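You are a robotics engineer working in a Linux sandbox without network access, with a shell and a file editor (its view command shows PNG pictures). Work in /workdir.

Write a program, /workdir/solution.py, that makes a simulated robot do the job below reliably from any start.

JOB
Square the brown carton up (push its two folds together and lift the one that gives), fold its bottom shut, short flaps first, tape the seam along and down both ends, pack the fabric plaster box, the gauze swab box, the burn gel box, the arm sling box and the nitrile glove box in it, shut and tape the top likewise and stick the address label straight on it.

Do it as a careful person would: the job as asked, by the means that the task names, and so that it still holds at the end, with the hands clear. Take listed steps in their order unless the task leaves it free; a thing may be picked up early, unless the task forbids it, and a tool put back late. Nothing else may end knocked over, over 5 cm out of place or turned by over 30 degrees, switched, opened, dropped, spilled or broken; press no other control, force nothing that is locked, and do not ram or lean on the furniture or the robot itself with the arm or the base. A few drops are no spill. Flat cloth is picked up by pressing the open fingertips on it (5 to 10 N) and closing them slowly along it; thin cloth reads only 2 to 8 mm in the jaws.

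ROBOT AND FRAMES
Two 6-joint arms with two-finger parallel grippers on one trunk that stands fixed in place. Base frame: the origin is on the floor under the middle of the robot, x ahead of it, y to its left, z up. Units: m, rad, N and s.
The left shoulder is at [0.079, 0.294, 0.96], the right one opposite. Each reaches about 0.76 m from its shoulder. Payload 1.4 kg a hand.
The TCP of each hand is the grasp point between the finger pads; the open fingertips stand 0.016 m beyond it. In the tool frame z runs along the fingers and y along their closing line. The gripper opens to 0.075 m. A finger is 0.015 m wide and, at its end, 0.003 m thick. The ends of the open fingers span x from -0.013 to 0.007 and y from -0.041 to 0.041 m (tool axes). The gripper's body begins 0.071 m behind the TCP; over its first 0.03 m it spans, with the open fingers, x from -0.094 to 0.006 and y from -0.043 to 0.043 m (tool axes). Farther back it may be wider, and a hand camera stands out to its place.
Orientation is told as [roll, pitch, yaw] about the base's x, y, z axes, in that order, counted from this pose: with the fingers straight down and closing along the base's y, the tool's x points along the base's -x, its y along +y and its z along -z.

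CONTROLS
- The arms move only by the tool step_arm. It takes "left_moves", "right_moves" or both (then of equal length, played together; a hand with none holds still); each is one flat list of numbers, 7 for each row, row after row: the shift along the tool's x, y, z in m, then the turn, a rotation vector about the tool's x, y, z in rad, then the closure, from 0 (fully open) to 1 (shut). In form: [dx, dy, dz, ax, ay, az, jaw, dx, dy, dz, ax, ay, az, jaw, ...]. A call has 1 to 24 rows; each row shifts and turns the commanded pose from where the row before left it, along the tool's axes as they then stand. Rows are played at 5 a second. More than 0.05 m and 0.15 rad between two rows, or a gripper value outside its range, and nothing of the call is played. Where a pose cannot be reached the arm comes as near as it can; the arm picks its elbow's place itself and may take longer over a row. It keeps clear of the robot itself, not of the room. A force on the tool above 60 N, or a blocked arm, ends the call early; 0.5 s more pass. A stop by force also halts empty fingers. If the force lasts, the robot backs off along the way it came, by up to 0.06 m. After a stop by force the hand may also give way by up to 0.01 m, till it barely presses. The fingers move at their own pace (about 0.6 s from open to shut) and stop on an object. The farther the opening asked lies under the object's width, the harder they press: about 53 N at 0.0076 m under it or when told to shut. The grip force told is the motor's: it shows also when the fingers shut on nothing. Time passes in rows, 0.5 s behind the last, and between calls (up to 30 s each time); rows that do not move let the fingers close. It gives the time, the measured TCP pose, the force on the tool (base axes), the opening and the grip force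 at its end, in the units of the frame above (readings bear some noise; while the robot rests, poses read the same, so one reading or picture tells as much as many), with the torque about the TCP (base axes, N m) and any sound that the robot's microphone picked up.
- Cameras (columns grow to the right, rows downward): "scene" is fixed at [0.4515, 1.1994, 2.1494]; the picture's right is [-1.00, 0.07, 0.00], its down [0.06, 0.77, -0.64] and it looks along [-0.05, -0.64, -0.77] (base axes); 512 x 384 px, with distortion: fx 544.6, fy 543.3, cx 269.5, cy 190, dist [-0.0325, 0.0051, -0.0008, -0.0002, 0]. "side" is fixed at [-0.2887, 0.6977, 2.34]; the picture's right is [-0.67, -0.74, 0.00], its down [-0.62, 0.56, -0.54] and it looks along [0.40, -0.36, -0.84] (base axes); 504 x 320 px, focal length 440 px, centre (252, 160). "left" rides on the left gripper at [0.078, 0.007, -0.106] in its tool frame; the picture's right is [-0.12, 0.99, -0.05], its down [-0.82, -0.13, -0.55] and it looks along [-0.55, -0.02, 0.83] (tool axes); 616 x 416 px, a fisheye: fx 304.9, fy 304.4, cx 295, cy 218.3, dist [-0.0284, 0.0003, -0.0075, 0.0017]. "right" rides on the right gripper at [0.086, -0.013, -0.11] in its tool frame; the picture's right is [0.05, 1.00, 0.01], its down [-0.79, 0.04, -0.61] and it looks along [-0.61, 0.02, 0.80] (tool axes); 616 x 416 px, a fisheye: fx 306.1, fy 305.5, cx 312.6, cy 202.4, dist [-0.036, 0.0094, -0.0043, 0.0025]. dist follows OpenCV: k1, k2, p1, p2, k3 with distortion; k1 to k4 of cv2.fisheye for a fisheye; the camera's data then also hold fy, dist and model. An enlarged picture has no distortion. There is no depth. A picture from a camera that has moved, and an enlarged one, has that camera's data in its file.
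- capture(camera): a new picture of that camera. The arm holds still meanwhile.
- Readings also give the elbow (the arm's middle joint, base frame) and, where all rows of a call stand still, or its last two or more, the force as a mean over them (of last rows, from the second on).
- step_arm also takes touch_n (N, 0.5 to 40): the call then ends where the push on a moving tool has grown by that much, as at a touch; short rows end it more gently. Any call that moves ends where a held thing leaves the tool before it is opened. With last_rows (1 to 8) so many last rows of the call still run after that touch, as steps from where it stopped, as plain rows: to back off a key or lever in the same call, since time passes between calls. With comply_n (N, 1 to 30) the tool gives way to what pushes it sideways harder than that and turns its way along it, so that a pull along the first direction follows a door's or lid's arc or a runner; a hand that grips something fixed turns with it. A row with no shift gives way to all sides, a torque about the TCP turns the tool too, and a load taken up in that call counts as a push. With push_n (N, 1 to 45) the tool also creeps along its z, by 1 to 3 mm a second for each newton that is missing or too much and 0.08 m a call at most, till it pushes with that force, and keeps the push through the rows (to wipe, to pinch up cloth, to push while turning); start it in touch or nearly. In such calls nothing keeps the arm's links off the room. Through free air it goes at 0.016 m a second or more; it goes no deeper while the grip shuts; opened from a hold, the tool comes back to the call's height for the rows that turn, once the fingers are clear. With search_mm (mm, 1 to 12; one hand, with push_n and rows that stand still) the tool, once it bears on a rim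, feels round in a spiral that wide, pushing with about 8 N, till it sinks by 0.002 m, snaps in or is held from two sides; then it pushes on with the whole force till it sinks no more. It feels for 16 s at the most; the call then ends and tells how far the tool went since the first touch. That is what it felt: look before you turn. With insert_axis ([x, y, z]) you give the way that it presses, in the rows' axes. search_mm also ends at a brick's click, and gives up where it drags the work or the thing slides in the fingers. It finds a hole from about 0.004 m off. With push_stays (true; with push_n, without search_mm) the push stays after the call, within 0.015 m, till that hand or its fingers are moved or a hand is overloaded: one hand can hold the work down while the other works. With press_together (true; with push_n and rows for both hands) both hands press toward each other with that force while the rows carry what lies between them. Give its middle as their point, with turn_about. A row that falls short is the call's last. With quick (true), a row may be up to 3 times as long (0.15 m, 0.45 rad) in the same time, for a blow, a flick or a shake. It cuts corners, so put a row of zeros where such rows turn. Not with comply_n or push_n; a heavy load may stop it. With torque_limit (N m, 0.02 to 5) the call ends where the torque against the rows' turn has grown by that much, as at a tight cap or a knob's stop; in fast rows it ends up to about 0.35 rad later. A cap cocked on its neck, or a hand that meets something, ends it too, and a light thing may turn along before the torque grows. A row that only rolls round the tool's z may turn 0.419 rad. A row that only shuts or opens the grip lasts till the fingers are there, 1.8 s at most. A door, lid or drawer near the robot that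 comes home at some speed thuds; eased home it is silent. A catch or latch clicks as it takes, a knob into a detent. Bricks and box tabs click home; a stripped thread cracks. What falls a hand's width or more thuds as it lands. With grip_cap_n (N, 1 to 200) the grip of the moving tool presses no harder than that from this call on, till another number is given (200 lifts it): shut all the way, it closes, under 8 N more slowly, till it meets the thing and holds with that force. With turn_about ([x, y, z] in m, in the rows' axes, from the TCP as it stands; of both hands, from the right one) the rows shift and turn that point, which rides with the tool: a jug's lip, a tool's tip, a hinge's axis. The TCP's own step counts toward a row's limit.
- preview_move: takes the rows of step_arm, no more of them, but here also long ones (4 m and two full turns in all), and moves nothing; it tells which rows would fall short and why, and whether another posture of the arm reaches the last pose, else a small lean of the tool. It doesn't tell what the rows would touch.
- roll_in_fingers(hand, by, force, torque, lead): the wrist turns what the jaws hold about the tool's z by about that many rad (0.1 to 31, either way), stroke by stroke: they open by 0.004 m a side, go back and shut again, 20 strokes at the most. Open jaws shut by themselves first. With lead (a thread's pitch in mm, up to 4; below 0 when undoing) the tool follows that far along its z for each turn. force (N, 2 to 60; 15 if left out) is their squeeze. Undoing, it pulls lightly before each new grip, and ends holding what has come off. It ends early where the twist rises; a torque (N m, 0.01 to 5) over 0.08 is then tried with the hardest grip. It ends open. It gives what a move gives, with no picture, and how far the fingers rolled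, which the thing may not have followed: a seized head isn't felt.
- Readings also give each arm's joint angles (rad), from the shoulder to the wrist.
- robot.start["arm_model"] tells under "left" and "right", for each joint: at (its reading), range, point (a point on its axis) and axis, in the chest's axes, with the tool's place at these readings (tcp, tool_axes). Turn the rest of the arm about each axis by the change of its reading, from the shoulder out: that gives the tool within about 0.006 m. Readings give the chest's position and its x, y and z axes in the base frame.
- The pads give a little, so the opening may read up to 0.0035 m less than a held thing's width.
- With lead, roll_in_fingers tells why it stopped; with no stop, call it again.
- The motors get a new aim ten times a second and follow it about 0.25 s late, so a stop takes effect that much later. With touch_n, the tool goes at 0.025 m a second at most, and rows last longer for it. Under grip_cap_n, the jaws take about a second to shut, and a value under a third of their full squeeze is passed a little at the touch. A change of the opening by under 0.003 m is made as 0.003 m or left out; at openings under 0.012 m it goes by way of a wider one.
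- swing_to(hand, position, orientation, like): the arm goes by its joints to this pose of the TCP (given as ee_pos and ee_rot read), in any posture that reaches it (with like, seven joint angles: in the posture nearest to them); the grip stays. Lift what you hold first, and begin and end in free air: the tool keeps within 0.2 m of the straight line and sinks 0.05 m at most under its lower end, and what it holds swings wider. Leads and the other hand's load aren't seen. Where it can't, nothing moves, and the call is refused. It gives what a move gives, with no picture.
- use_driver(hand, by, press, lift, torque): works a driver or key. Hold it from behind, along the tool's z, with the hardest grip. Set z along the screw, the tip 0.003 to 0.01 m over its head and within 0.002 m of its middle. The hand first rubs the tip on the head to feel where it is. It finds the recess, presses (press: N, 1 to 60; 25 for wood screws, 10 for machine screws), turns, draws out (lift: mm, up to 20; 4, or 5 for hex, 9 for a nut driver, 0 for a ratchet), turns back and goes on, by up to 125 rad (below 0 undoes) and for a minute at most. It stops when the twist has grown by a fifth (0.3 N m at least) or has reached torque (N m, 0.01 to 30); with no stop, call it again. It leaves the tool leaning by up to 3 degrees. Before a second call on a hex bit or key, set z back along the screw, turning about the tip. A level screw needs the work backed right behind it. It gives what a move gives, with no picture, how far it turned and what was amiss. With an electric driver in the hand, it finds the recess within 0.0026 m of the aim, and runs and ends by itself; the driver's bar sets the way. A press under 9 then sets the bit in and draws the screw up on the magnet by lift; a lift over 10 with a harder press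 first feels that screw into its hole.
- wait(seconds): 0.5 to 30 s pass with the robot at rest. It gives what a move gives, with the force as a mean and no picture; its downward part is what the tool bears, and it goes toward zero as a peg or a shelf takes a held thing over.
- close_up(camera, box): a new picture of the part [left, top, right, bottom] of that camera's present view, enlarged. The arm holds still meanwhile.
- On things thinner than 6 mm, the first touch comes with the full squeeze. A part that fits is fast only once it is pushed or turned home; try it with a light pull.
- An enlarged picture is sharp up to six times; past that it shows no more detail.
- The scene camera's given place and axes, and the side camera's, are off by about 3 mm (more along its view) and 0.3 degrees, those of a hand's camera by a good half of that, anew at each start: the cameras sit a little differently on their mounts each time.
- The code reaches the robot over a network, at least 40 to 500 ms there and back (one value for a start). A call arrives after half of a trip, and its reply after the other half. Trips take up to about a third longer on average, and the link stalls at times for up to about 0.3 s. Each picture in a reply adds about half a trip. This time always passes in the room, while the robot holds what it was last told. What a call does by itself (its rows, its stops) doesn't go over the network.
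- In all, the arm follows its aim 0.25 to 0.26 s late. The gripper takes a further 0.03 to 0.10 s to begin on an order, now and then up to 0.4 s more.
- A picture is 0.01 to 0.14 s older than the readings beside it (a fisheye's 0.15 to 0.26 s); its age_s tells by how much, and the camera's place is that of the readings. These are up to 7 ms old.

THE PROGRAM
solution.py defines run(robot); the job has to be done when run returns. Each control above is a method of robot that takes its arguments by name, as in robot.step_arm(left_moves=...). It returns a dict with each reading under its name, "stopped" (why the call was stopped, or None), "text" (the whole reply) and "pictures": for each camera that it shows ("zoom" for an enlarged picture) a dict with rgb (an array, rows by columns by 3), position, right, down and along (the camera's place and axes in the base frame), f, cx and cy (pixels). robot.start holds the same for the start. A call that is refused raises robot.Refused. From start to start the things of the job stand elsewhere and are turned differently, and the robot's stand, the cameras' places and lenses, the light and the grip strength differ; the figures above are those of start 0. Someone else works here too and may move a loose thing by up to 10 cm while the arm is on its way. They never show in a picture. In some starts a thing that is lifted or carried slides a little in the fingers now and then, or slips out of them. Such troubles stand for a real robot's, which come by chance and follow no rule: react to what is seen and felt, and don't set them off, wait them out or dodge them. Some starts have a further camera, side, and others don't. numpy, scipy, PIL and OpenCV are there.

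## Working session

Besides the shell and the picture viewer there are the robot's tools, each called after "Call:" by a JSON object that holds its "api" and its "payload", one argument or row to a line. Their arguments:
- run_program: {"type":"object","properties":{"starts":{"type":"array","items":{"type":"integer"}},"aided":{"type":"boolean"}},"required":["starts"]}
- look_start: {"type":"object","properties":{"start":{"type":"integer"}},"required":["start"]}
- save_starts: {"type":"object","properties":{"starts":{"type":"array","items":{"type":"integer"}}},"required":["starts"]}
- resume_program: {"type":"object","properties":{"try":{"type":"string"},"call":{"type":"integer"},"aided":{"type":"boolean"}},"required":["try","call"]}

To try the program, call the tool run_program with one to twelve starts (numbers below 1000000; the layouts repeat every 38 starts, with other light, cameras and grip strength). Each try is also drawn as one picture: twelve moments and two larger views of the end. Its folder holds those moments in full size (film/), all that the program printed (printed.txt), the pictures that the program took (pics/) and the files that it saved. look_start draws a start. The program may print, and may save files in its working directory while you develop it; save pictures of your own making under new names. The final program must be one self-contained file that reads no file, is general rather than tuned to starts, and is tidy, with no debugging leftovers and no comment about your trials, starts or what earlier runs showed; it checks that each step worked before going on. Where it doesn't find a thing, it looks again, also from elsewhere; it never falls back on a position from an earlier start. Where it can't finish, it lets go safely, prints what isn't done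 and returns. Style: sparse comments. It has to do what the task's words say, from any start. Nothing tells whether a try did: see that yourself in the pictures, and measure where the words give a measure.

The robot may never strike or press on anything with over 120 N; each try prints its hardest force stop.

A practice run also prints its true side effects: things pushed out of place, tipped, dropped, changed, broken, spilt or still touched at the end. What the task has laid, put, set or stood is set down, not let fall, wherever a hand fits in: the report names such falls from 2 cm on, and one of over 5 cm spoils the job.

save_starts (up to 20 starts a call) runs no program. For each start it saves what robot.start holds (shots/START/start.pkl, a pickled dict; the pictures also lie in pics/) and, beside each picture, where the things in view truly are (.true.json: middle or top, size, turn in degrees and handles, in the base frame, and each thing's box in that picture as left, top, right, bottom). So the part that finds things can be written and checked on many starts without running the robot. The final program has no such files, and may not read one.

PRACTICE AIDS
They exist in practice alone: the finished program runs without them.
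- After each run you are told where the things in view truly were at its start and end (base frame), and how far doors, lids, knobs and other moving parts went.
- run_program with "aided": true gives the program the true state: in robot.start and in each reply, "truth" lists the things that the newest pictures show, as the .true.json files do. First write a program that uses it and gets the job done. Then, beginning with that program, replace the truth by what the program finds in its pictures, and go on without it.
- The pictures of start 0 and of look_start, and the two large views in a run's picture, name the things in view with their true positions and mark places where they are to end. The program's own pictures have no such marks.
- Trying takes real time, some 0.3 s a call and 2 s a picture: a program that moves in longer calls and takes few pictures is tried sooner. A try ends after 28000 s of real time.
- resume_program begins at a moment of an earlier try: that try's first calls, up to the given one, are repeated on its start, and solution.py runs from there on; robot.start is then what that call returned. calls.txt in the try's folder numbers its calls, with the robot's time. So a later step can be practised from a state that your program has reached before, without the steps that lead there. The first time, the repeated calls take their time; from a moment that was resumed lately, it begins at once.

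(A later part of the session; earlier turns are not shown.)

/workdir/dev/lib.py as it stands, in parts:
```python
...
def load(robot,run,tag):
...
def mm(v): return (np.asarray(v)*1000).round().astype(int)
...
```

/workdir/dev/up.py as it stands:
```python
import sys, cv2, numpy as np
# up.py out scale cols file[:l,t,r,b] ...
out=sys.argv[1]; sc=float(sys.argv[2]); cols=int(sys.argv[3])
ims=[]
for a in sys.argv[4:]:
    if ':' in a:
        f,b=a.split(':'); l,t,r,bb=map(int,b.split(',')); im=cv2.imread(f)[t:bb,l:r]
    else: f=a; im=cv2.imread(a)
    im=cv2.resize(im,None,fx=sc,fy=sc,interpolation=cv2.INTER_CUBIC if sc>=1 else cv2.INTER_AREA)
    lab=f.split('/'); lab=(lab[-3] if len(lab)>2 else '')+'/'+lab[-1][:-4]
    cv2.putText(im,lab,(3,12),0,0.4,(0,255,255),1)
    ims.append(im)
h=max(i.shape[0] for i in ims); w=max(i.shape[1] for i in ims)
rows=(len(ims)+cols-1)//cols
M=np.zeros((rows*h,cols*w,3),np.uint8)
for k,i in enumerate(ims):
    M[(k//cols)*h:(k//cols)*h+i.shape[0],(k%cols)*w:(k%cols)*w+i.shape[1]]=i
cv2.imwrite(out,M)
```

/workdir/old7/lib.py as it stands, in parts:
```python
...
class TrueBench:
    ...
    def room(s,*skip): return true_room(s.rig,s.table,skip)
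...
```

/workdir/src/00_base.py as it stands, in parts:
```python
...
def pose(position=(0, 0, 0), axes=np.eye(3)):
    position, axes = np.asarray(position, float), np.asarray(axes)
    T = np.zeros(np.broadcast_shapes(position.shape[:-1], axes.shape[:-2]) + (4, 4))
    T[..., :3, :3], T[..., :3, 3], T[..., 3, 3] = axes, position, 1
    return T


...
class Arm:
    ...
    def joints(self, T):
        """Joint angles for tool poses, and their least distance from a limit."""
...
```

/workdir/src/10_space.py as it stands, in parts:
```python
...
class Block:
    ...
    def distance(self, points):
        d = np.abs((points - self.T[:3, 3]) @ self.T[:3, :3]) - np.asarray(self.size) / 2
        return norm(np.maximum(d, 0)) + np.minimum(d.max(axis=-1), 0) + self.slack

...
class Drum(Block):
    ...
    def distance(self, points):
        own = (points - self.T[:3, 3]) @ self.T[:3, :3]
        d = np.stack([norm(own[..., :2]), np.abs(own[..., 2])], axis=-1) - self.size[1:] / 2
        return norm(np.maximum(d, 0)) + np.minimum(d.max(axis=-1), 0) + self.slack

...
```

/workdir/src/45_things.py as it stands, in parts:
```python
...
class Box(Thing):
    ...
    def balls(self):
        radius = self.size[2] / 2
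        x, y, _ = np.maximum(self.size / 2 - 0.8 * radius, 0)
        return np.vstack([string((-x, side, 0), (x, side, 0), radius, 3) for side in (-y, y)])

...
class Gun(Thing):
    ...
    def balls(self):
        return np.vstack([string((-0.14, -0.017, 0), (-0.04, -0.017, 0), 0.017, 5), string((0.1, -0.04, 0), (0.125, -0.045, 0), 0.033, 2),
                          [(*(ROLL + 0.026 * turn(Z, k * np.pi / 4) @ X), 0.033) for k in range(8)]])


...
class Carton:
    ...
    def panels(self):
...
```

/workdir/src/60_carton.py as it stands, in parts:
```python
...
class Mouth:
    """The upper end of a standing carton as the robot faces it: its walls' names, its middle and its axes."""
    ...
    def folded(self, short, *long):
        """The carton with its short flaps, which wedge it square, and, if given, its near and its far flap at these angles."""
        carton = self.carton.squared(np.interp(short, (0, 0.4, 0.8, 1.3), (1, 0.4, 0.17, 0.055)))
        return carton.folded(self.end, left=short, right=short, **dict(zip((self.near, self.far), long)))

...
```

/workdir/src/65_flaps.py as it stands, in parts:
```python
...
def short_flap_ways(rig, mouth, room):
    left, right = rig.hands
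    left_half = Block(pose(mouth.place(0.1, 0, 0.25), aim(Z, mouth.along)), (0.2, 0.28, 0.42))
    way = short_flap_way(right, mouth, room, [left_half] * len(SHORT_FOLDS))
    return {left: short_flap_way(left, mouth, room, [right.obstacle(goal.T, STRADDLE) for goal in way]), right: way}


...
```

Call:
{"api": "resume_program", "payload": {
  "try": "117_start119",
  "call": 240,
  "aided": true
}}

```text
start 119: the program ran to its end; ended at 908 s after 295 calls; force stops 0; side effects: none; picture: runs/122_start119/film.png
truly, at the start (base frame, m): brown carton middle [0.34, 0.115, 0.743], turned -87.0 degrees; fabric plaster box middle [0.282, 0.278, 0.753], turned -79.0 degrees; brown carton inside top [0.295, 0.113, 0.82], turned -87.0 degrees; gauze swab box middle [0.27, 0.375, 0.759], turned 160.0 degrees; burn gel box middle [0.428, 0.427, 0.755], turned 177.0 degrees; arm sling box middle [0.329, -0.408, 0.755], turned 79.0 degrees; nitrile glove box middle [0.424, -0.453, 0.756], turned 149.0 degrees; address label middle [0.48, 0.331, 0.816], turned -84.0 degrees; brown carton left wall middle [0.338, 0.15, 0.749], turned to 2.0 degrees (shut 90.0, open 0.0); brown carton left bottom flap middle [0.253, 0.146, 0.749], turned to 0.0 degrees (shut 90.0, open 0.0); red tape gun middle [0.449, -0.278, 0.77], turned 0.0 degrees; brown carton left top flap middle [0.423, 0.154, 0.749], turned to 0.0 degrees (shut 90.0, open 0.0); brown carton front bottom flap middle [0.251, 0.111, 0.743], turned to 0.0 degrees (shut 90.0, open 0.0); brown carton front top flap middle [0.429, 0.119, 0.743], turned to 0.0 degrees (shut 90.0, open 0.0); label feeder middle [0.515, 0.335, 0.779], turned -84.0 degrees; brown carton back wall middle [0.347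, -0.035, 0.752], turned to 178.0 degrees (shut 90.0, open 0.0)
truly, at the end (base frame, m): brown carton middle [0.461, -0.259, 0.898], turned 124.0 degrees; fabric plaster box middle [0.348, -0.526, 0.753], turned 75.0 degrees; brown carton inside top [0.42, -0.287, 0.825], turned 124.0 degrees; gauze swab box middle [0.27, 0.375, 0.759], turned 160.0 degrees; burn gel box middle [0.428, 0.427, 0.755], turned 177.0 degrees; arm sling box middle [0.329, -0.408, 0.755], turned 79.0 degrees; nitrile glove box middle [0.424, -0.453, 0.756], turned 149.0 degrees; address label middle [0.48, 0.331, 0.816], turned -84.0 degrees; brown carton front bottom flap middle [0.388, -0.308, 0.907], turned to -3.4 degrees (shut 90.0, open 0.0); brown carton left bottom flap middle [0.437, -0.37, 0.831], turned to 37.4 degrees (shut 90.0, open 0.0); brown carton right bottom flap middle [0.341, -0.224, 0.824], turned to 43.4 degrees (shut 90.0, open 0.0); brown carton back bottom flap middle [0.367, -0.297, 0.746], turned to -9.6 degrees (shut 90.0, open 0.0); brown carton right wall middle [0.388, -0.16, 0.822], turned to 81.7 degrees (shut 90.0, open 0.0); brown carton back wall middle [0.44, -0.247, 0.746], turned to 98.3 degrees (shut 90.0, open 0.0)
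truly, parts that move: brown carton left wall turns from 90 (shut) to 0 (open) degrees: 2 at the start, 2 to 135 on the way, 81.8 at the end; brown carton left bottom flap turns from 90 (shut) to 0 (open) degrees: 0 at the start, 0 to 66.2 on the way, 37.4 at the end; brown carton left top flap turns from 90 (shut) to 0 (open) degrees: 0 at the start, 0 to 3.7 on the way, 1.3 at the end; brown carton front bottom flap turns from 90 (shut) to 0 (open) degrees: 0 at the start, -13 to 6.8 on the way, -3.4 at the end; brown carton front top flap turns from 90 (shut) to 0 (open) degrees: 0 at the start, -0.5 to 1.1 on the way, -0.2 at the end; brown carton back wall turns from 90 (shut) to 0 (open) degrees: 178 at the start, 45 to 178 on the way, 98.3 at the end; brown carton right bottom flap turns from 90 (shut) to 0 (open) degrees: -0 at the start, -0 to 75.7 on the way, 43.4 at the end; brown carton right wall turns from 90 (shut) to 0 (open) degrees: 2 at the start, 2 to 135 on the way, 81.7 at the end
trouble: the carton is not to be found
  390 seek:170<find:173<fold_long_flaps:157<persist:29
trouble: the carton is not to be found
  431 seek:170<find:173<review:199<persist:28
trouble: a flap was not gripped
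  470 pinch_card:201<fold_long_flaps:137<persist:29
trouble: a flap was not gripped
  499 pinch_card:201<fold_long_flaps:137<persist:29
trouble: a flap was not gripped
  528 pinch_card:201<fold_long_flaps:137<persist:29
FAILED fold the bottom's long flaps 535 a flap was not gripped pinch_card:201<fold_long_flaps:137<persist:29
```

```bash
cd /workdir; cut -c1-190 runs/122_start119/log.txt | head -32; python3 dev/up.py view/a.png 1 3 runs/122_start119/s_*.png
```

```text
layout 36,-1,55 38,-9,60 40,-8,25 43,-13,40 54,-42,60
== 4 stand the carton up call 240 t=347 real 0 cpu 1
246 SEE carton confirm:177<stand_up:186 sisc 48/90 d 0,2,-1/0 sh=86 bb=-3 rt=10 ERR -7,-1,0/0 sh86 
264 SEE carton stand_up:196<stand:223 sisc 35/86 d 4,-6,-1/0 sh=86 bb=-4 lb=6 lt=2 rt=10
== 5 fold the bottom's short flaps call 264 t=393 real 49 cpu 5
273 SEE carton confirm:177<fold_short_flaps:46 sisc 37/86 d 0,0,0/0 sh=86 bb=-4 lb=6 rt=10 ERR -6,-1,0/0 sh80 lb=0 bb=-13
302 SEE carton fold_short_flaps:57 sisc 54/83 d -3,2,0/0 sh=85 bb=-12 fb=-2 lb=38 rb=44 rt=10
304 GAUGE fold_short_flaps:58 lb=38(37?) rb=44(44?)
== 6 fold the bottom's long flaps call 304 t=468 real 120 cpu 12
309 SEE carton confirm:177<fold_long_flaps:135 sisc 54/80 d 0,0,-1/0 sh=85 bb=-12 lb=38 rb=44 rt=10 ERR -5,-1,-1/0 sh85 rt=0
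328 MISS carton fold_long_flaps:144 scsile 24/66 d 2,-4,1/1 sh=87 bb=-12 fb=49 lb=85 rb=86 rt=10 ERR -1,25,-3/-4(-3,3) sh90 lb=60 fb=6 rb=70 rt=-1
350 MISS carton fold_near_flap:125<<genexpr>:145 sisc 20/56 d 1,-10,0/2 sh=87 bb=52 fb=42 lb=89 rb=90 rt=10 ERR -18,17,-18/-4(-9,10) sh90 lb=60 fb=6 rb=71 rt=-17 bb=-9
352 GAUGE fold_near_flap:126 bb=103(-9)
  true_carton resid 0.003
363 MISS carton fold_long_flaps:157 sisc 14/83 d -3,-4,0/0 sh=87 bb=38 fb=39 lb=78 rb=82 rt=10 ERR -15,-20,45/26(-62,61) sh90 lb=37 fb=-1
390 TROUBLE the carton is not to be found seek:170<find:173<fold_long_flaps:157<persist:29
  true_carton resid 0.003
399 MISS carton review:199 sisc 15/77 d 27,-2,0/0 sh=89 rb=-3 bt=4 lt=2 rt=11 ERR 15,-18,45/26(-61,62) sh90 lb=37
413 MISS carton seek:167<find:173 sisc 32/83 d 0,0,1/0 sh=94 bb=41 fb=41 lb=83 rb=90 bt=-14 lt=4 rt=6 ERR -8,10,-1/0(-85,154) sh85 lb=37 fb=-1 rb=43 rt=-20 bb=-9
422 MISS carton seek:167<find:173 sisc 31/76 d 1,0,0/0 sh=94 bb=42 fb=40 lb=85 rb=87 bt=-10 lt=4 rt=4 ERR -7,11,-1/0(-85,154) sh85 lb=37 fb=-1 rb=43 rt=-20 bt=8
431 MISS carton seek:167<find:173 sisc 32/86 d 1,0,0/0 sh=94 bb=43 fb=38 lb=81 rb=80 bt=-14 lt=4 rt=6 ERR -8,10,-1/0(-85,154) sh85 lb=37 fb=-1 rb=43 rt=-20 bb=-9
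431 TROUBLE the carton is not to be found seek:170<find:173<review:199<persist:28
  true_carton resid 0.003
440 MISS carton review:199 sisc 15/81 d 0,9,0/-1 sh=77 bb=49 fb=42 lb=84 rb=83 ft=2 rt=12 ERR -12,-7,44/25(-61,62) sh90 lb=37 fb=-1
454 SEE carton seek:167<find:173 sisc 33/84 d 1,0,0/-1 sh=94 bb=43 fb=42 lb=84 rb=81 bt=-13 lt=12 rt=6 ERR -8,10,-1/0(-85,154) sh85 lb=37 fb=-1 rb=43 rt=-20 bb=-9
456 GAUGE review:201 fb=42(-1) rb=-21(43) bb=5(-9) lb=84(37)
465 SEE carton confirm:177<fold_long_flaps:135 siri 35/71 d 0,1,0/0 sh=94 bb=5 fb=43 lb=84 rb=-20 bt=-12 lt=12 rt=6 ERR -8,11,-1/0(-85,154) sh85 rb=43 rt=-20 bt=8
470 TROUBLE a flap was not gripped pinch_card:201<fold_long_flaps:137<persist:29
478 MISS carton review:199 sisc 17/72 d -13,-6,0/5 sh=95 bb=7 fb=41 lb=84 rb=-22 bt=-8 lt=14 rt=6 ERR -48,76,0/0(-98,146) sh82 lb=37 fb=-3 bb=-9
484 SEE carton seek:167<find:173 sisc 34/95 d 3,2,0/0 sh=97 bb=6 fb=46 lb=86 rb=-21 bt=-10 lt=15 rt=7 ERR -11,20,-1/0(-97,147) sh82 lb=37 fb=-3 bb=-9
494 SEE carton confirm:177<fold_long_flaps:135 sile 34/90 d -1,-1,0/0 sh=97 bb=6 fb=46 lb=86 rb=-21 bt=-11 lt=15 rt=7 ERR -13,19,-1/0(-97,147) sh82 rb=43 rt=-20 bt=8
499 TROUBLE a flap was not gripped pinch_card:201<fold_long_flaps:137<persist:29
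```

View /workdir/runs/122_start119/film.png

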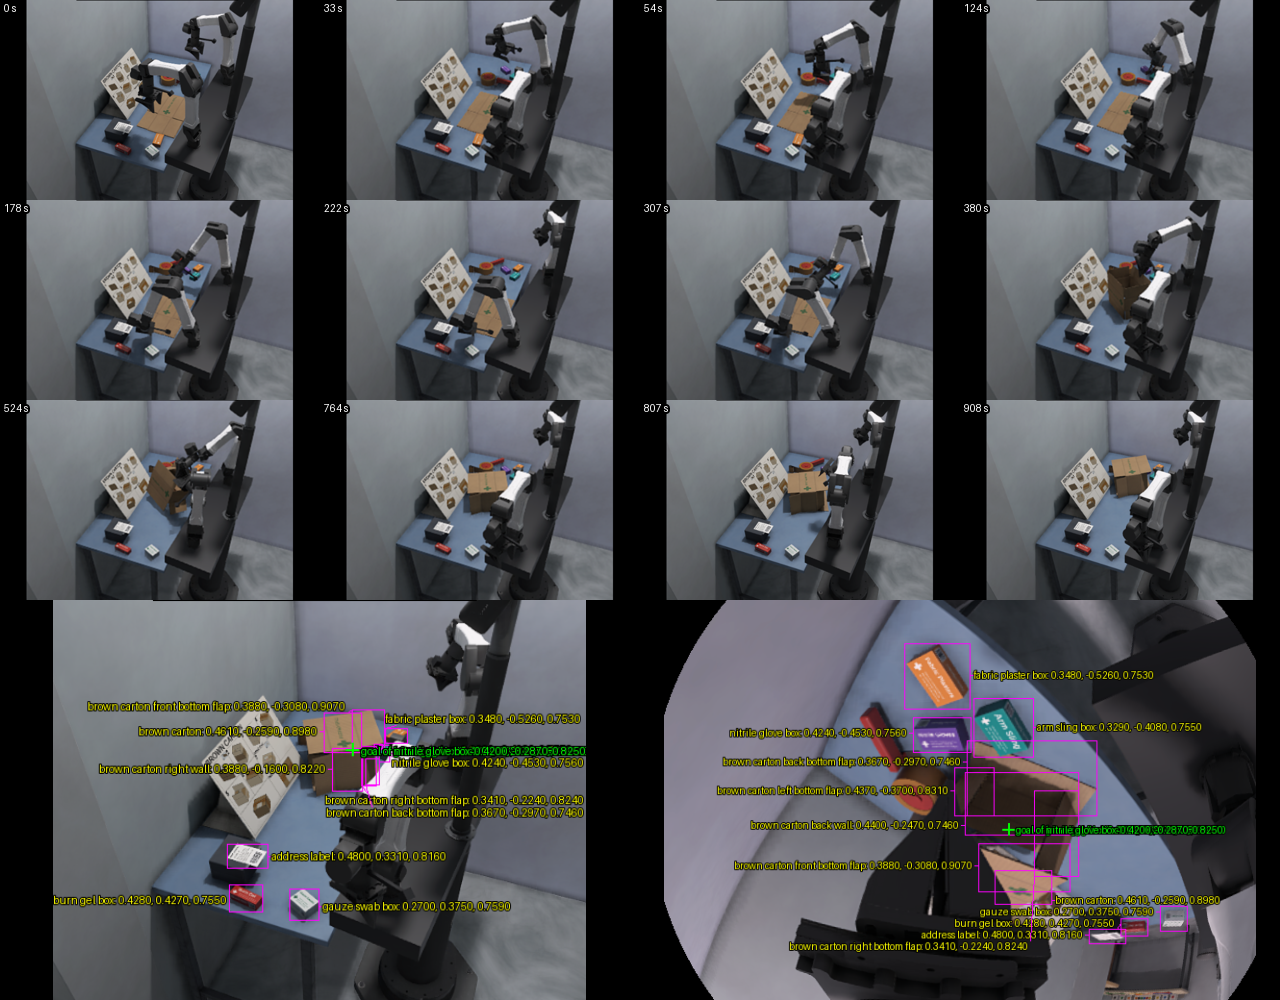

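```bash
cd /workdir; grep -n "STRADDLE" src/*.py | cut -c1-110 | head -4; dev/who 122_start119 278 296 200; python3 dev/up.py view/a.png 1.6 1 runs/122_start119/fit/273.jpg runs/122_start119/fit/302.jpg
```

```text
src/65_flaps.py:6:STRADDLE = 0.03
src/65_flaps.py:22:    holds = touching((0, 0, 0), axes, (0, -STRADDLE / 2, 0.016))[:, None] @ pose(axes=turn(
src/65_flaps.py:29:    way = feasible(*best_way(hand, stations, STRADDLE), "fold the short flaps")
src/65_flaps.py:30:    return [Aim(T, STRADDLE, -3.5 * (fold > 0) * flap[:3, 1]) for T, flap, fold in zip(way,
278 reach:182 l[273 32 1001] g60.4 F[0.2 -0.3 -1. ] e[-1 0 0]
279 travel:149 r[436 -102 1010] g60.4 F[0.1 0.7 -1.7] e[1 -2 1]
280 reach:181 r[434 -91 994] g60.4 F[0.3 1.2 -2.9] e[1 -2 5]
281 reach:182 r[434 -93 1003] g60.4 F[0. 0.7 -2.2] e[1 0 -4]
282 reach:182 r[436 -92 1000] g60.4 F[0.2 0.8 -1.8] e[-1 -1 -1]
283 fold_short_flaps:50 l[287 20 1001] g60.4 F[-2.5 1.5 -0.7] e[-2 1 1] r[420 -81 998] g60.8 F[2.2 -1.1 -1.6] e[3 -2 2]
284 fold_short_flaps:50 l[294 13 999] g60.4 F[-3. 2.1 1. ] e[4 -2 0] r[417 -77 994] g60.8 F[2.8 -2. -1. ] e[-8 4 2]
285 fold_short_flaps:50 l[305 3 993] g60.4 F[-3.2 2. 2.2] e[4 -1 -1] r[412 -70 991] g60.8 F[4.7 -2.3 -0.8] e[-15 6 -2]
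286 fold_short_flaps:50 l[317 -7 981] g60.4 F[-2.9 1.1 2.2] e[3 2 1] r[408 -58 987] g60.8 F[5.3 -3.2 0.4] e[-14 6 -4]
287 fold_short_flaps:50 l[323 -11 969] g60.4 F[-3.2 1.2 4.3] e[4 1 -1] r[409 -50 982] g60.4 F[5. -3.8 4. ] e[-15 5 -9]
288 fold_short_flaps:50 l[322 -16 965] g60.4 F[-4.5 2.3 8.7] e[4 1 -14] r[407 -46 978] g60.0 F[3.9 -3.9 7.2] e[-15 2 -20]
289 fold_short_flaps:50 l[322 -15 966] g60.0 F[-5.2 4.9 14.8] e[0 4 -29] r[405 -40 972] g60.0 F[1.6 -3.6 11.3] e[-10 -3 -32]
290 fold_short_flaps:50 l[327 -16 962] g60.0 F[-3.2 4.9 18. ] e[-9 8 -41] r[405 -42 971] g59.6 F[-0.7 -3. 13.3] e[-4 -7 -43]
291 fold_short_flaps:50 l[326 -17 963] g59.6 F[-2.2 4.9 20.1] e[-15 15 -52] r[406 -42 972] g59.2 F[-3. -2.4 15. ] e[3 -13 -54]
292 fold_short_flaps:50 l[327 -13 961] g59.6 F[-1.7 5.5 21.5] e[-20 14 -56] r[401 -36 968] g59.6 F[-5.9 -2.4 17. ] e[6 -19 -60]
293 wait fold_short_flaps:51 
294 fold_short_flaps:52 l[317 -4 984] g60.4 F[-0.2 0.2 -0.2] e[2 -1 -2] r[401 -55 985] g60.4 F[0.6 -0. -1.2] e[-6 3 -2]
295 withdraw:187 l[313 -3 1003] g60.4 F[0.2 -0.4 -0.7] e[1 0 2]
296 withdraw:187 r[397 -59 991] g60.4 F[0.3 0.5 -1.5] e[-1 0 2]
```

View /workdir/view/a.png

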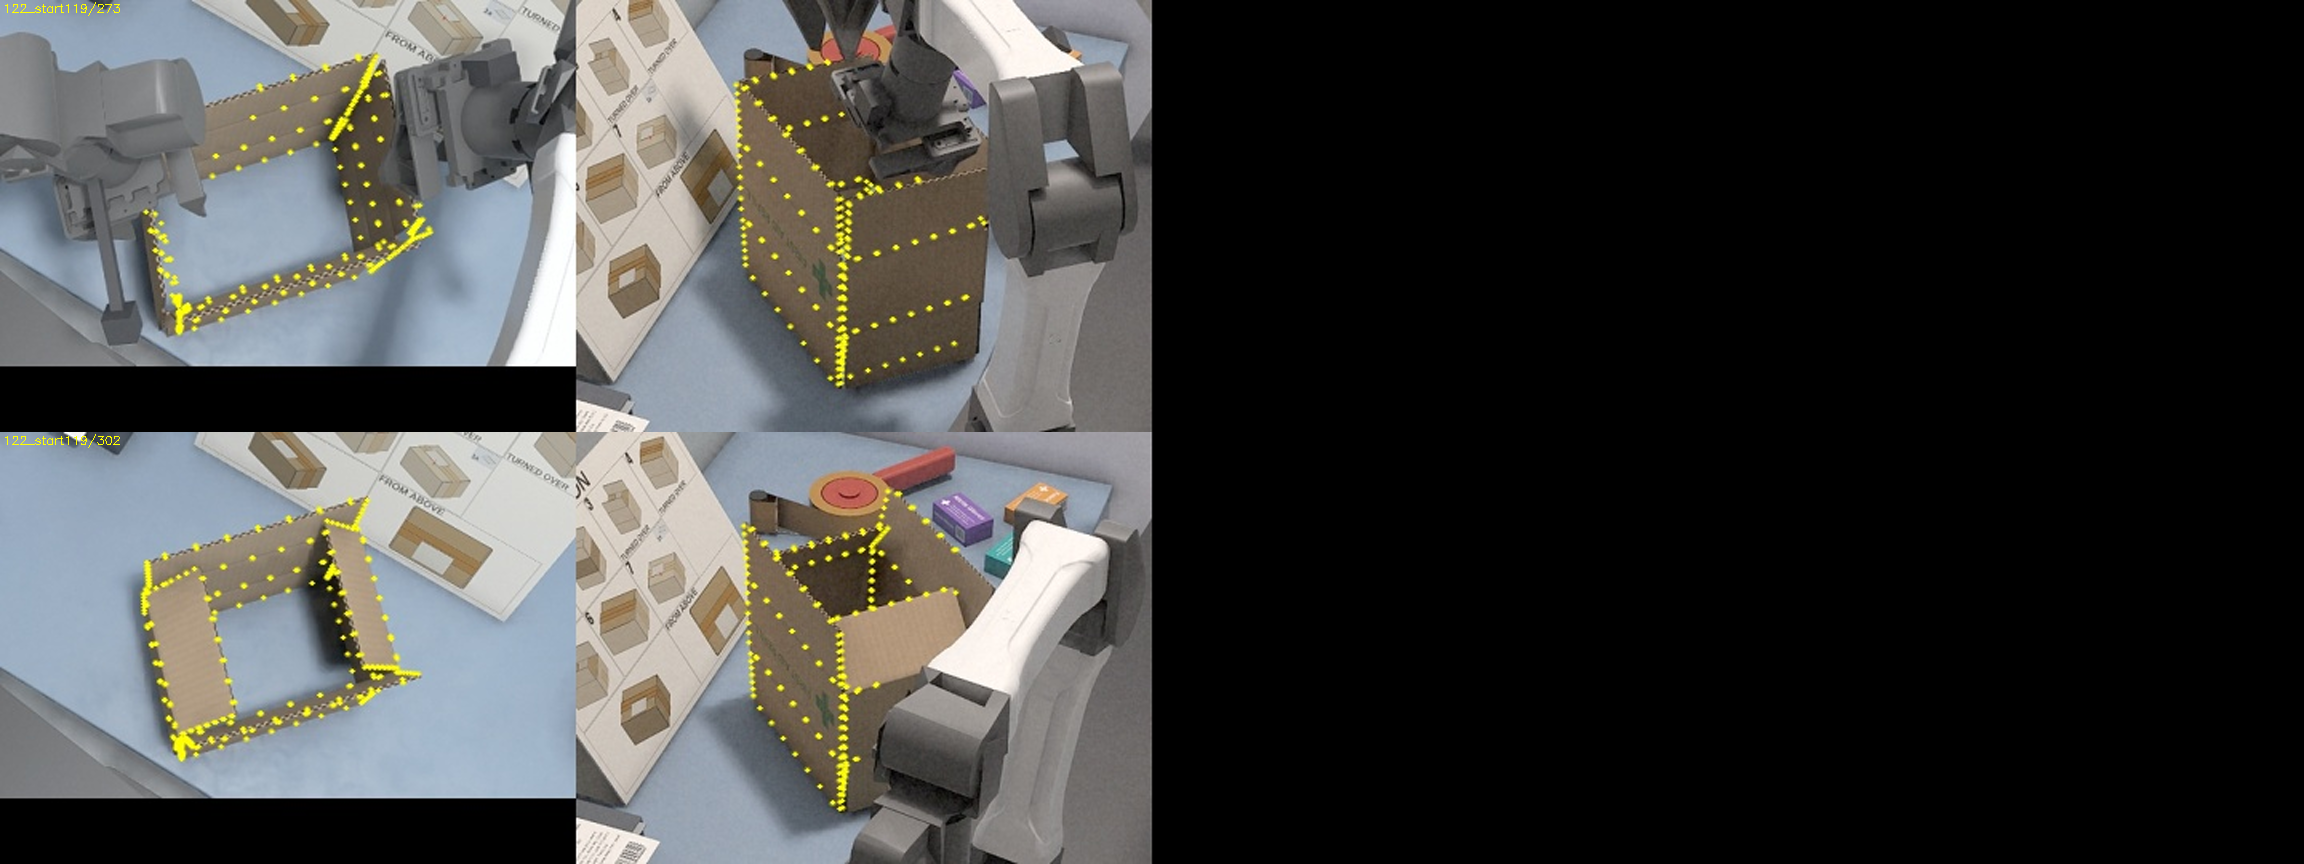

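```bash
cd /workdir; grep "fold_short_flaps:5[0-9]" runs/117_start117/who.txt | head -10 | sed -E 's/<[a-z_:<>0-9]+//; s/ +/ /g' | cut -c1-170
```

```text
238 step_arm fold_short_flaps:50 l[ 333 -122 1002] g60.0 F[-1.1 2.7 -0.1] e[-1 3 -2] r[ 399 -277 995] g60.0 F[ 0.8 -3.1 0.7] e[ 4 -3 0]
239 step_arm fold_short_flaps:50 l[ 336 -131 1000] g60.0 F[-1.3 3.4 1.6] e[ 2 -3 -3] r[ 403 -271 992] g60.0 F[ 1.4 -4. 1.2] e[-7 6 1]
240 step_arm fold_short_flaps:50 l[ 341 -147 993] g60.0 F[-1.4 3.2 2.2] e[ 2 0 -2] r[ 399 -257 987] g60.0 F[ 2.4 -4.2 1.3] e[-7 6 -1]
241 step_arm fold_short_flaps:50 l[ 346 -159 982] g60.0 F[-1.4 2.7 3.2] e[ 1 1 -2] r[ 401 -244 980] g59.7 F[ 1.9 -4.5 2.1] e[-6 5 -1]
242 step_arm fold_short_flaps:50 l[ 351 -167 966] g60.0 F[-1.1 2. 3.6] e[0 0 1] r[ 401 -235 965] g59.7 F[ 2.1 -3.1 1.5] e[-1 2 4]
243 step_arm fold_short_flaps:50 l[ 352 -171 947] g60.0 F[-0.2 -0.1 2.5] e[-1 1 4] r[ 398 -231 951] g59.7 F[ 1.8 -2.1 1.4] e[1 0 3]
244 step_arm fold_short_flaps:50 l[ 352 -165 927] g59.7 F[ 0.7 -1.9 1.3] e[-2 0 9] r[ 395 -230 940] g59.7 F[ 0.6 -0.5 2.3] e[ 6 -6 -2]
245 step_arm fold_short_flaps:50 l[ 351 -166 922] g59.7 F[ 0.8 -2.6 2.9] e[-3 5 -1] r[ 389 -226 927] g59.3 F[-0.9 2.2 3. ] e[ 12 -13 -4]
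246 step_arm fold_short_flaps:50 l[ 347 -155 902] g59.7 F[ 1.7 -4.8 -0.2] e[-1 2 10] r[ 393 -235 914] g59.3 F[-2.2 4.6 2.9] e[ 12 -12 0]
247 step_arm fold_short_flaps:50 l[ 351 -155 901] g59.7 F[ 2.5 -5. -0.5] e[-5 3 1] r[ 401 -245 902] g59.3 F[-2.5 5.3 1.6] e[ 6 -2 3]
```

```bash
cd /workdir/dev; grep -n "def explain" -A10 lib.py | cut -c1-220; sed -n '/^FINGER/,/^TRUNK/p' ../src/10_space.py; grep -n "def tool_balls" -A6 ../src/*.py | cut -d- -f3-; cat > t1.py <<'E'
from lib import *
b,w,lay=load(None,'122_start119','5'); m=Mouth(w.carton); ways=short_flap_ways(b,m,w.room(Carton))
c=pickle.load(open('/workdir/runs/122_start119/fit/302.pkl','rb'))[-1]
F=np.c_[m.along,m.out,Z]
print(m.near,m.left,mm(m.middle))
for h,P in ((b.left,(322,-15,966)),(b.right,(405,-40,972))):
    for k in (0,3,5,6,7,10):
        T=ways[h][k].T; print(h.name[0],k,mm((T[:3,3]-m.middle)@F),'x',(T[:3,0]@F).round(2),'y',(T[:3,1]@F).round(2),'z',(T[:3,2]@F).round(2))
    T=pose(vec(*P)/1e3,ways[h][7].T[:3,:3]); B=h.balls(h.joints(T)[0],0.06)
    for key,p in c.folded(BOTTOM,left=1.15,right=1.3).panels().items():
        d=p.distance(B[:,:3])-B[:,3]
        if d.min()<.015: print('  ',key,mm(d.min()),mm(at(inv(T),B[d.argmin(),:3])))
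E
./py t1.py
```

```text
223:def explain():
224-    _bw=globals()['best_way']
225-    def bw(h,st,gap,*a,**k):
226-        way,c=_bw(h,st,gap,*a,**k)
227-        if c>100:
228-            bad=[i for i,T in enumerate(way) if unease(h,T[None],st[i][1],gap)[0]>100]; print(callers(),round(c),'stations',bad,'of',len(st),[len(s[0]) for s in st] if not way else '','nobs',len(st[0][1]))
229-            if bad: why(h,[way[i] for i in bad[-2:]],[st[i][1] for i in bad[-2:]],gap)
230-        return way,c
231-    globals()['best_way']=bw
FINGER = np.vstack([string((back + t / 2, t / 2, z), (0.007 - t / 2, t / 2, z), t / 2, 4) for z, t, back in SECTIONS])
PALM = np.vstack([string((-0.088, y, -0.083), (-0.005, y, -0.083), 0.015, 5) for y in (-0.033, 0, 0.033)]
                 + [string((-0.044, 0, -0.11), (-0.044, 0, -0.18), 0.036, 3),
                    string((0.005, 0, -0.128), (0.065, 0, -0.122), 0.011, 8), [(0.087, 0, -0.118, 0.026)]])
LIMBS = (string((0, 0, 0.09), (0, 0, UPPER), 0.05, 4),
         np.vstack([string((-0.057, -0.028, 0.018), (-0.057, 0.028, 0.018), 0.058, 2),
                    np.linspace((-0.06, 0, 0.09, 0.041), (-0.06, 0, 0.246, 0.051), 5)]),
         np.vstack([string((-0.04, 0, WRIST), (-0.075, 0, WRIST), 0.036, 2), [(-0.055, 0, 0.03, 0.036)]]))
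OWN_ARM = Cluster(string((0, 0, 0), (0, 0, UPPER), 0.05, 7))


def tool_balls(gap):
    finger = FINGER + (0, gap / 2, 0, 0)
    return np.vstack([finger, finger * (1, -1, 1, 1), PALM])


def clearance(balls, obstacles, enough=0.05):
    """Least distance between each set of balls and the obstacles."""
    least = np.full(len(balls), enough)
    leaders = np.arange(balls.shape[1]) // 6 * 6
    reach = np.maximum.reduceat(norm(balls[..., :3] - balls[:, leaders, :3]) + balls[..., 3], leaders[::6], axis=1)
    for obstacle in obstacles:
        near = obstacle.distance(balls[:, ::6, :3]) - reach < least[:, None]
        if near.any():
            sets, which = np.nonzero(near[:, leaders // 6])
            np.minimum.at(least, sets, obstacle.distance(balls[sets, which, :3]) - balls[sets, which, 3])
    return least


def eased(blocks, slack):
    return [replace(block, slack=slack) for block in blocks]
../src/10_space.py:91:def tool_balls(gap):
    finger = FINGER + (0, gap / 2, 0, 0)
    return np.vstack([finger, finger * (1, -1, 1, 1), PALM])


def clearance(balls, obstacles, enough=0.05):
    """Least distance between each set of balls and the obstacles."""
back right [364 -17 920]
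l 0 [103 -12  81] x [ 0.05 -1.   -0.  ] y [ 0.93  0.05 -0.36] z [-0.36 -0.02 -0.93]
l 3 [ 56 -15  72] x [ 0.05 -1.   -0.  ] y [ 0.93  0.05 -0.36] z [-0.36 -0.02 -0.93]
l 5 [ 34 -16  48] x [ 0.05 -1.   -0.  ] y [ 0.93  0.05 -0.36] z [-0.36 -0.02 -0.93]
l 6 [ 32 -20  32] x [ 0.05 -0.99 -0.15] y [ 0.93  0.11 -0.36] z [-0.37  0.12 -0.92]
l 7 [ 36 -20  17] x [ 0.05 -0.99 -0.15] y [ 0.93  0.11 -0.36] z [-0.37  0.12 -0.92]
l 10 [ 54 -18 -13] x [ 0.05 -0.99 -0.15] y [ 0.97  0.09 -0.22] z [-0.23  0.13 -0.96]
   ('right', -1) 6 [ 5 31 14]
r 0 [-101  -23   79] x [ 0.05 -0.9  -0.43] y [ 0.94 -0.11  0.33] z [ 0.34  0.42 -0.84]
r 3 [-55 -20  70] x [ 0.05 -0.9  -0.43] y [ 0.94 -0.11  0.33] z [ 0.34  0.42 -0.84]
r 5 [-43  -6  53] x [ 0.52 -0.84 -0.15] y [0.71 0.33 0.61] z [ 0.47  0.43 -0.77]
r 6 [-39  -6  38] x [ 0.52 -0.84 -0.15] y [0.71 0.33 0.61] z [ 0.47  0.43 -0.77]
r 7 [-41  -3  20] x [ 0.52 -0.84 -0.15] y [0.78 0.39 0.49] z [ 0.35  0.37 -0.86]
r 10 [-57  -5 -10] x [ 0.5  -0.81 -0.3 ] y [0.85 0.4  0.35] z [ 0.16  0.43 -0.89]
   ('left', -1) 6 [  6 -31  14]
```

```bash
cd /workdir; cat dev/solt | tail -3 | cut -c1-300; dev/solt 'resume=("122_start119",5),upto=6' '(.364,-.017,.99),.17,("scene","side"),after=286,most=8,w=400'
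```

```text
# usage: solt 'main args' 'trace args'
printf 'import os,sys\nfor k in ("OMP_NUM_THREADS","OPENBLAS_NUM_THREADS"): os.environ[k]="1"\nsys.path.insert(0,"/workdir/dev")\nfrom main import *\nimport main as M\ndef run(robot):\n    M.persist=lambda b,w,s:s(); trace(%s); main(robot,%s)\n    if lib.TR: untrace()\n' "$2" "$1" > /workdir/solutio
cd /tmp && python3 /workdir/solution.py && echo import ok
import ok
```

Call:
{"api": "resume_program", "payload": {
  "try": "122_start119",
  "call": 264,
  "aided": true
}}

```text
start 119: the program ran to its end; ended at 434 s after 33 calls; force stops 0; side effects: rc carton left bottom is still touched; rc carton right bottom is still touched; picture: runs/123_start119/film.png
truly, at the start (base frame, m): brown carton middle [0.34, 0.115, 0.743], turned -87.0 degrees; fabric plaster box middle [0.282, 0.278, 0.753], turned -79.0 degrees; brown carton inside top [0.295, 0.113, 0.82], turned -87.0 degrees; gauze swab box middle [0.27, 0.375, 0.759], turned 160.0 degrees; burn gel box middle [0.428, 0.427, 0.755], turned 177.0 degrees; arm sling box middle [0.329, -0.408, 0.755], turned 79.0 degrees; nitrile glove box middle [0.424, -0.453, 0.756], turned 149.0 degrees; address label middle [0.48, 0.331, 0.816], turned -84.0 degrees; brown carton left wall middle [0.338, 0.15, 0.749], turned to 2.0 degrees (shut 90.0, open 0.0); brown carton left bottom flap middle [0.253, 0.146, 0.749], turned to 0.0 degrees (shut 90.0, open 0.0); red tape gun middle [0.449, -0.278, 0.77], turned 0.0 degrees; brown carton left top flap middle [0.423, 0.154, 0.749], turned to 0.0 degrees (shut 90.0, open 0.0); brown carton front bottom flap middle [0.251, 0.111, 0.743], turned to 0.0 degrees (shut 90.0, open 0.0);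 brown carton front top flap middle [0.429, 0.119, 0.743], turned to 0.0 degrees (shut 90.0, open 0.0); label feeder middle [0.515, 0.335, 0.779], turned -84.0 degrees; brown carton back wall middle [0.347, -0.035, 0.752], turned to 178.0 degrees (shut 90.0, open 0.0)
truly, at the end (base frame, m): brown carton middle [0.426, 0.044, 0.867], turned 145.0 degrees; fabric plaster box middle [0.348, -0.526, 0.753], turned 75.0 degrees; brown carton inside top [0.383, -0.02, 0.912], turned 145.0 degrees; gauze swab box middle [0.27, 0.375, 0.759], turned 160.0 degrees; burn gel box middle [0.428, 0.427, 0.755], turned 177.0 degrees; arm sling box middle [0.329, -0.408, 0.755], turned 79.0 degrees; nitrile glove box middle [0.424, -0.453, 0.756], turned 149.0 degrees; address label middle [0.48, 0.331, 0.816], turned -84.0 degrees; brown carton left bottom flap middle [0.441, -0.054, 0.931], turned to 64.0 degrees (shut 90.0, open 0.0); brown carton right bottom flap middle [0.31, 0.026, 0.925], turned to 73.2 degrees (shut 90.0, open 0.0); brown carton back bottom flap middle [0.314, -0.082, 0.953], turned to -22.6 degrees (shut 90.0, open 0.0); brown carton front bottom flap middle [0.431, 0.05, 0.955], turned to -12.4 degrees (shut 90.0, open 0.0); brown carton back wall middle [0.323, -0.07, 0.867], turned to 98.1 degrees (shut 90.0, open 0.0); brown carton right wall middle [0.283, 0.05, 0.867], turned to 81.9 degrees (shut 90.0, open 0.0); brown carton left wall middle [0.467, -0.077, 0.867], turned to 81.9 degrees (shut 90.0, open 0.0); brown carton back top flap middle [0.322, -0.072, 0.779], turned to -3.3 degrees (shut 90.0, open 0.0)
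truly, parts that move: brown carton left wall turns from 90 (shut) to 0 (open) degrees: 2 at the start, 2 to 86.7 on the way, 81.9 at the end; brown carton left bottom flap turns from 90 (shut) to 0 (open) degrees: 0 at the start, 0 to 64 on the way, 64 at the end; brown carton left top flap turns from 90 (shut) to 0 (open) degrees: 0 at the start, 0 to 1 on the way, 1 at the end; brown carton front bottom flap turns from 90 (shut) to 0 (open) degrees: 0 at the start, -12.4 to 0.2 on the way, -12.4 at the end; brown carton front top flap turns from 90 (shut) to 0 (open) degrees: 0 at the start, 0 to 1.1 on the way, 1.1 at the end; brown carton back wall turns from 90 (shut) to 0 (open) degrees: 178 at the start, 93.3 to 178 on the way, 98.1 at the end; brown carton right wall turns from 90 (shut) to 0 (open) degrees: 86.7 at the start, 78.4 to 86.7 on the way, 81.9 at the end; brown carton right bottom flap turns from 90 (shut) to 0 (open) degrees: -0 at the start, -0 to 73.2 on the way, 73.2 at the end
FAILED fold the bottom's short flaps 297 trace done play:206<lead:238<fold_short_flaps:50
```

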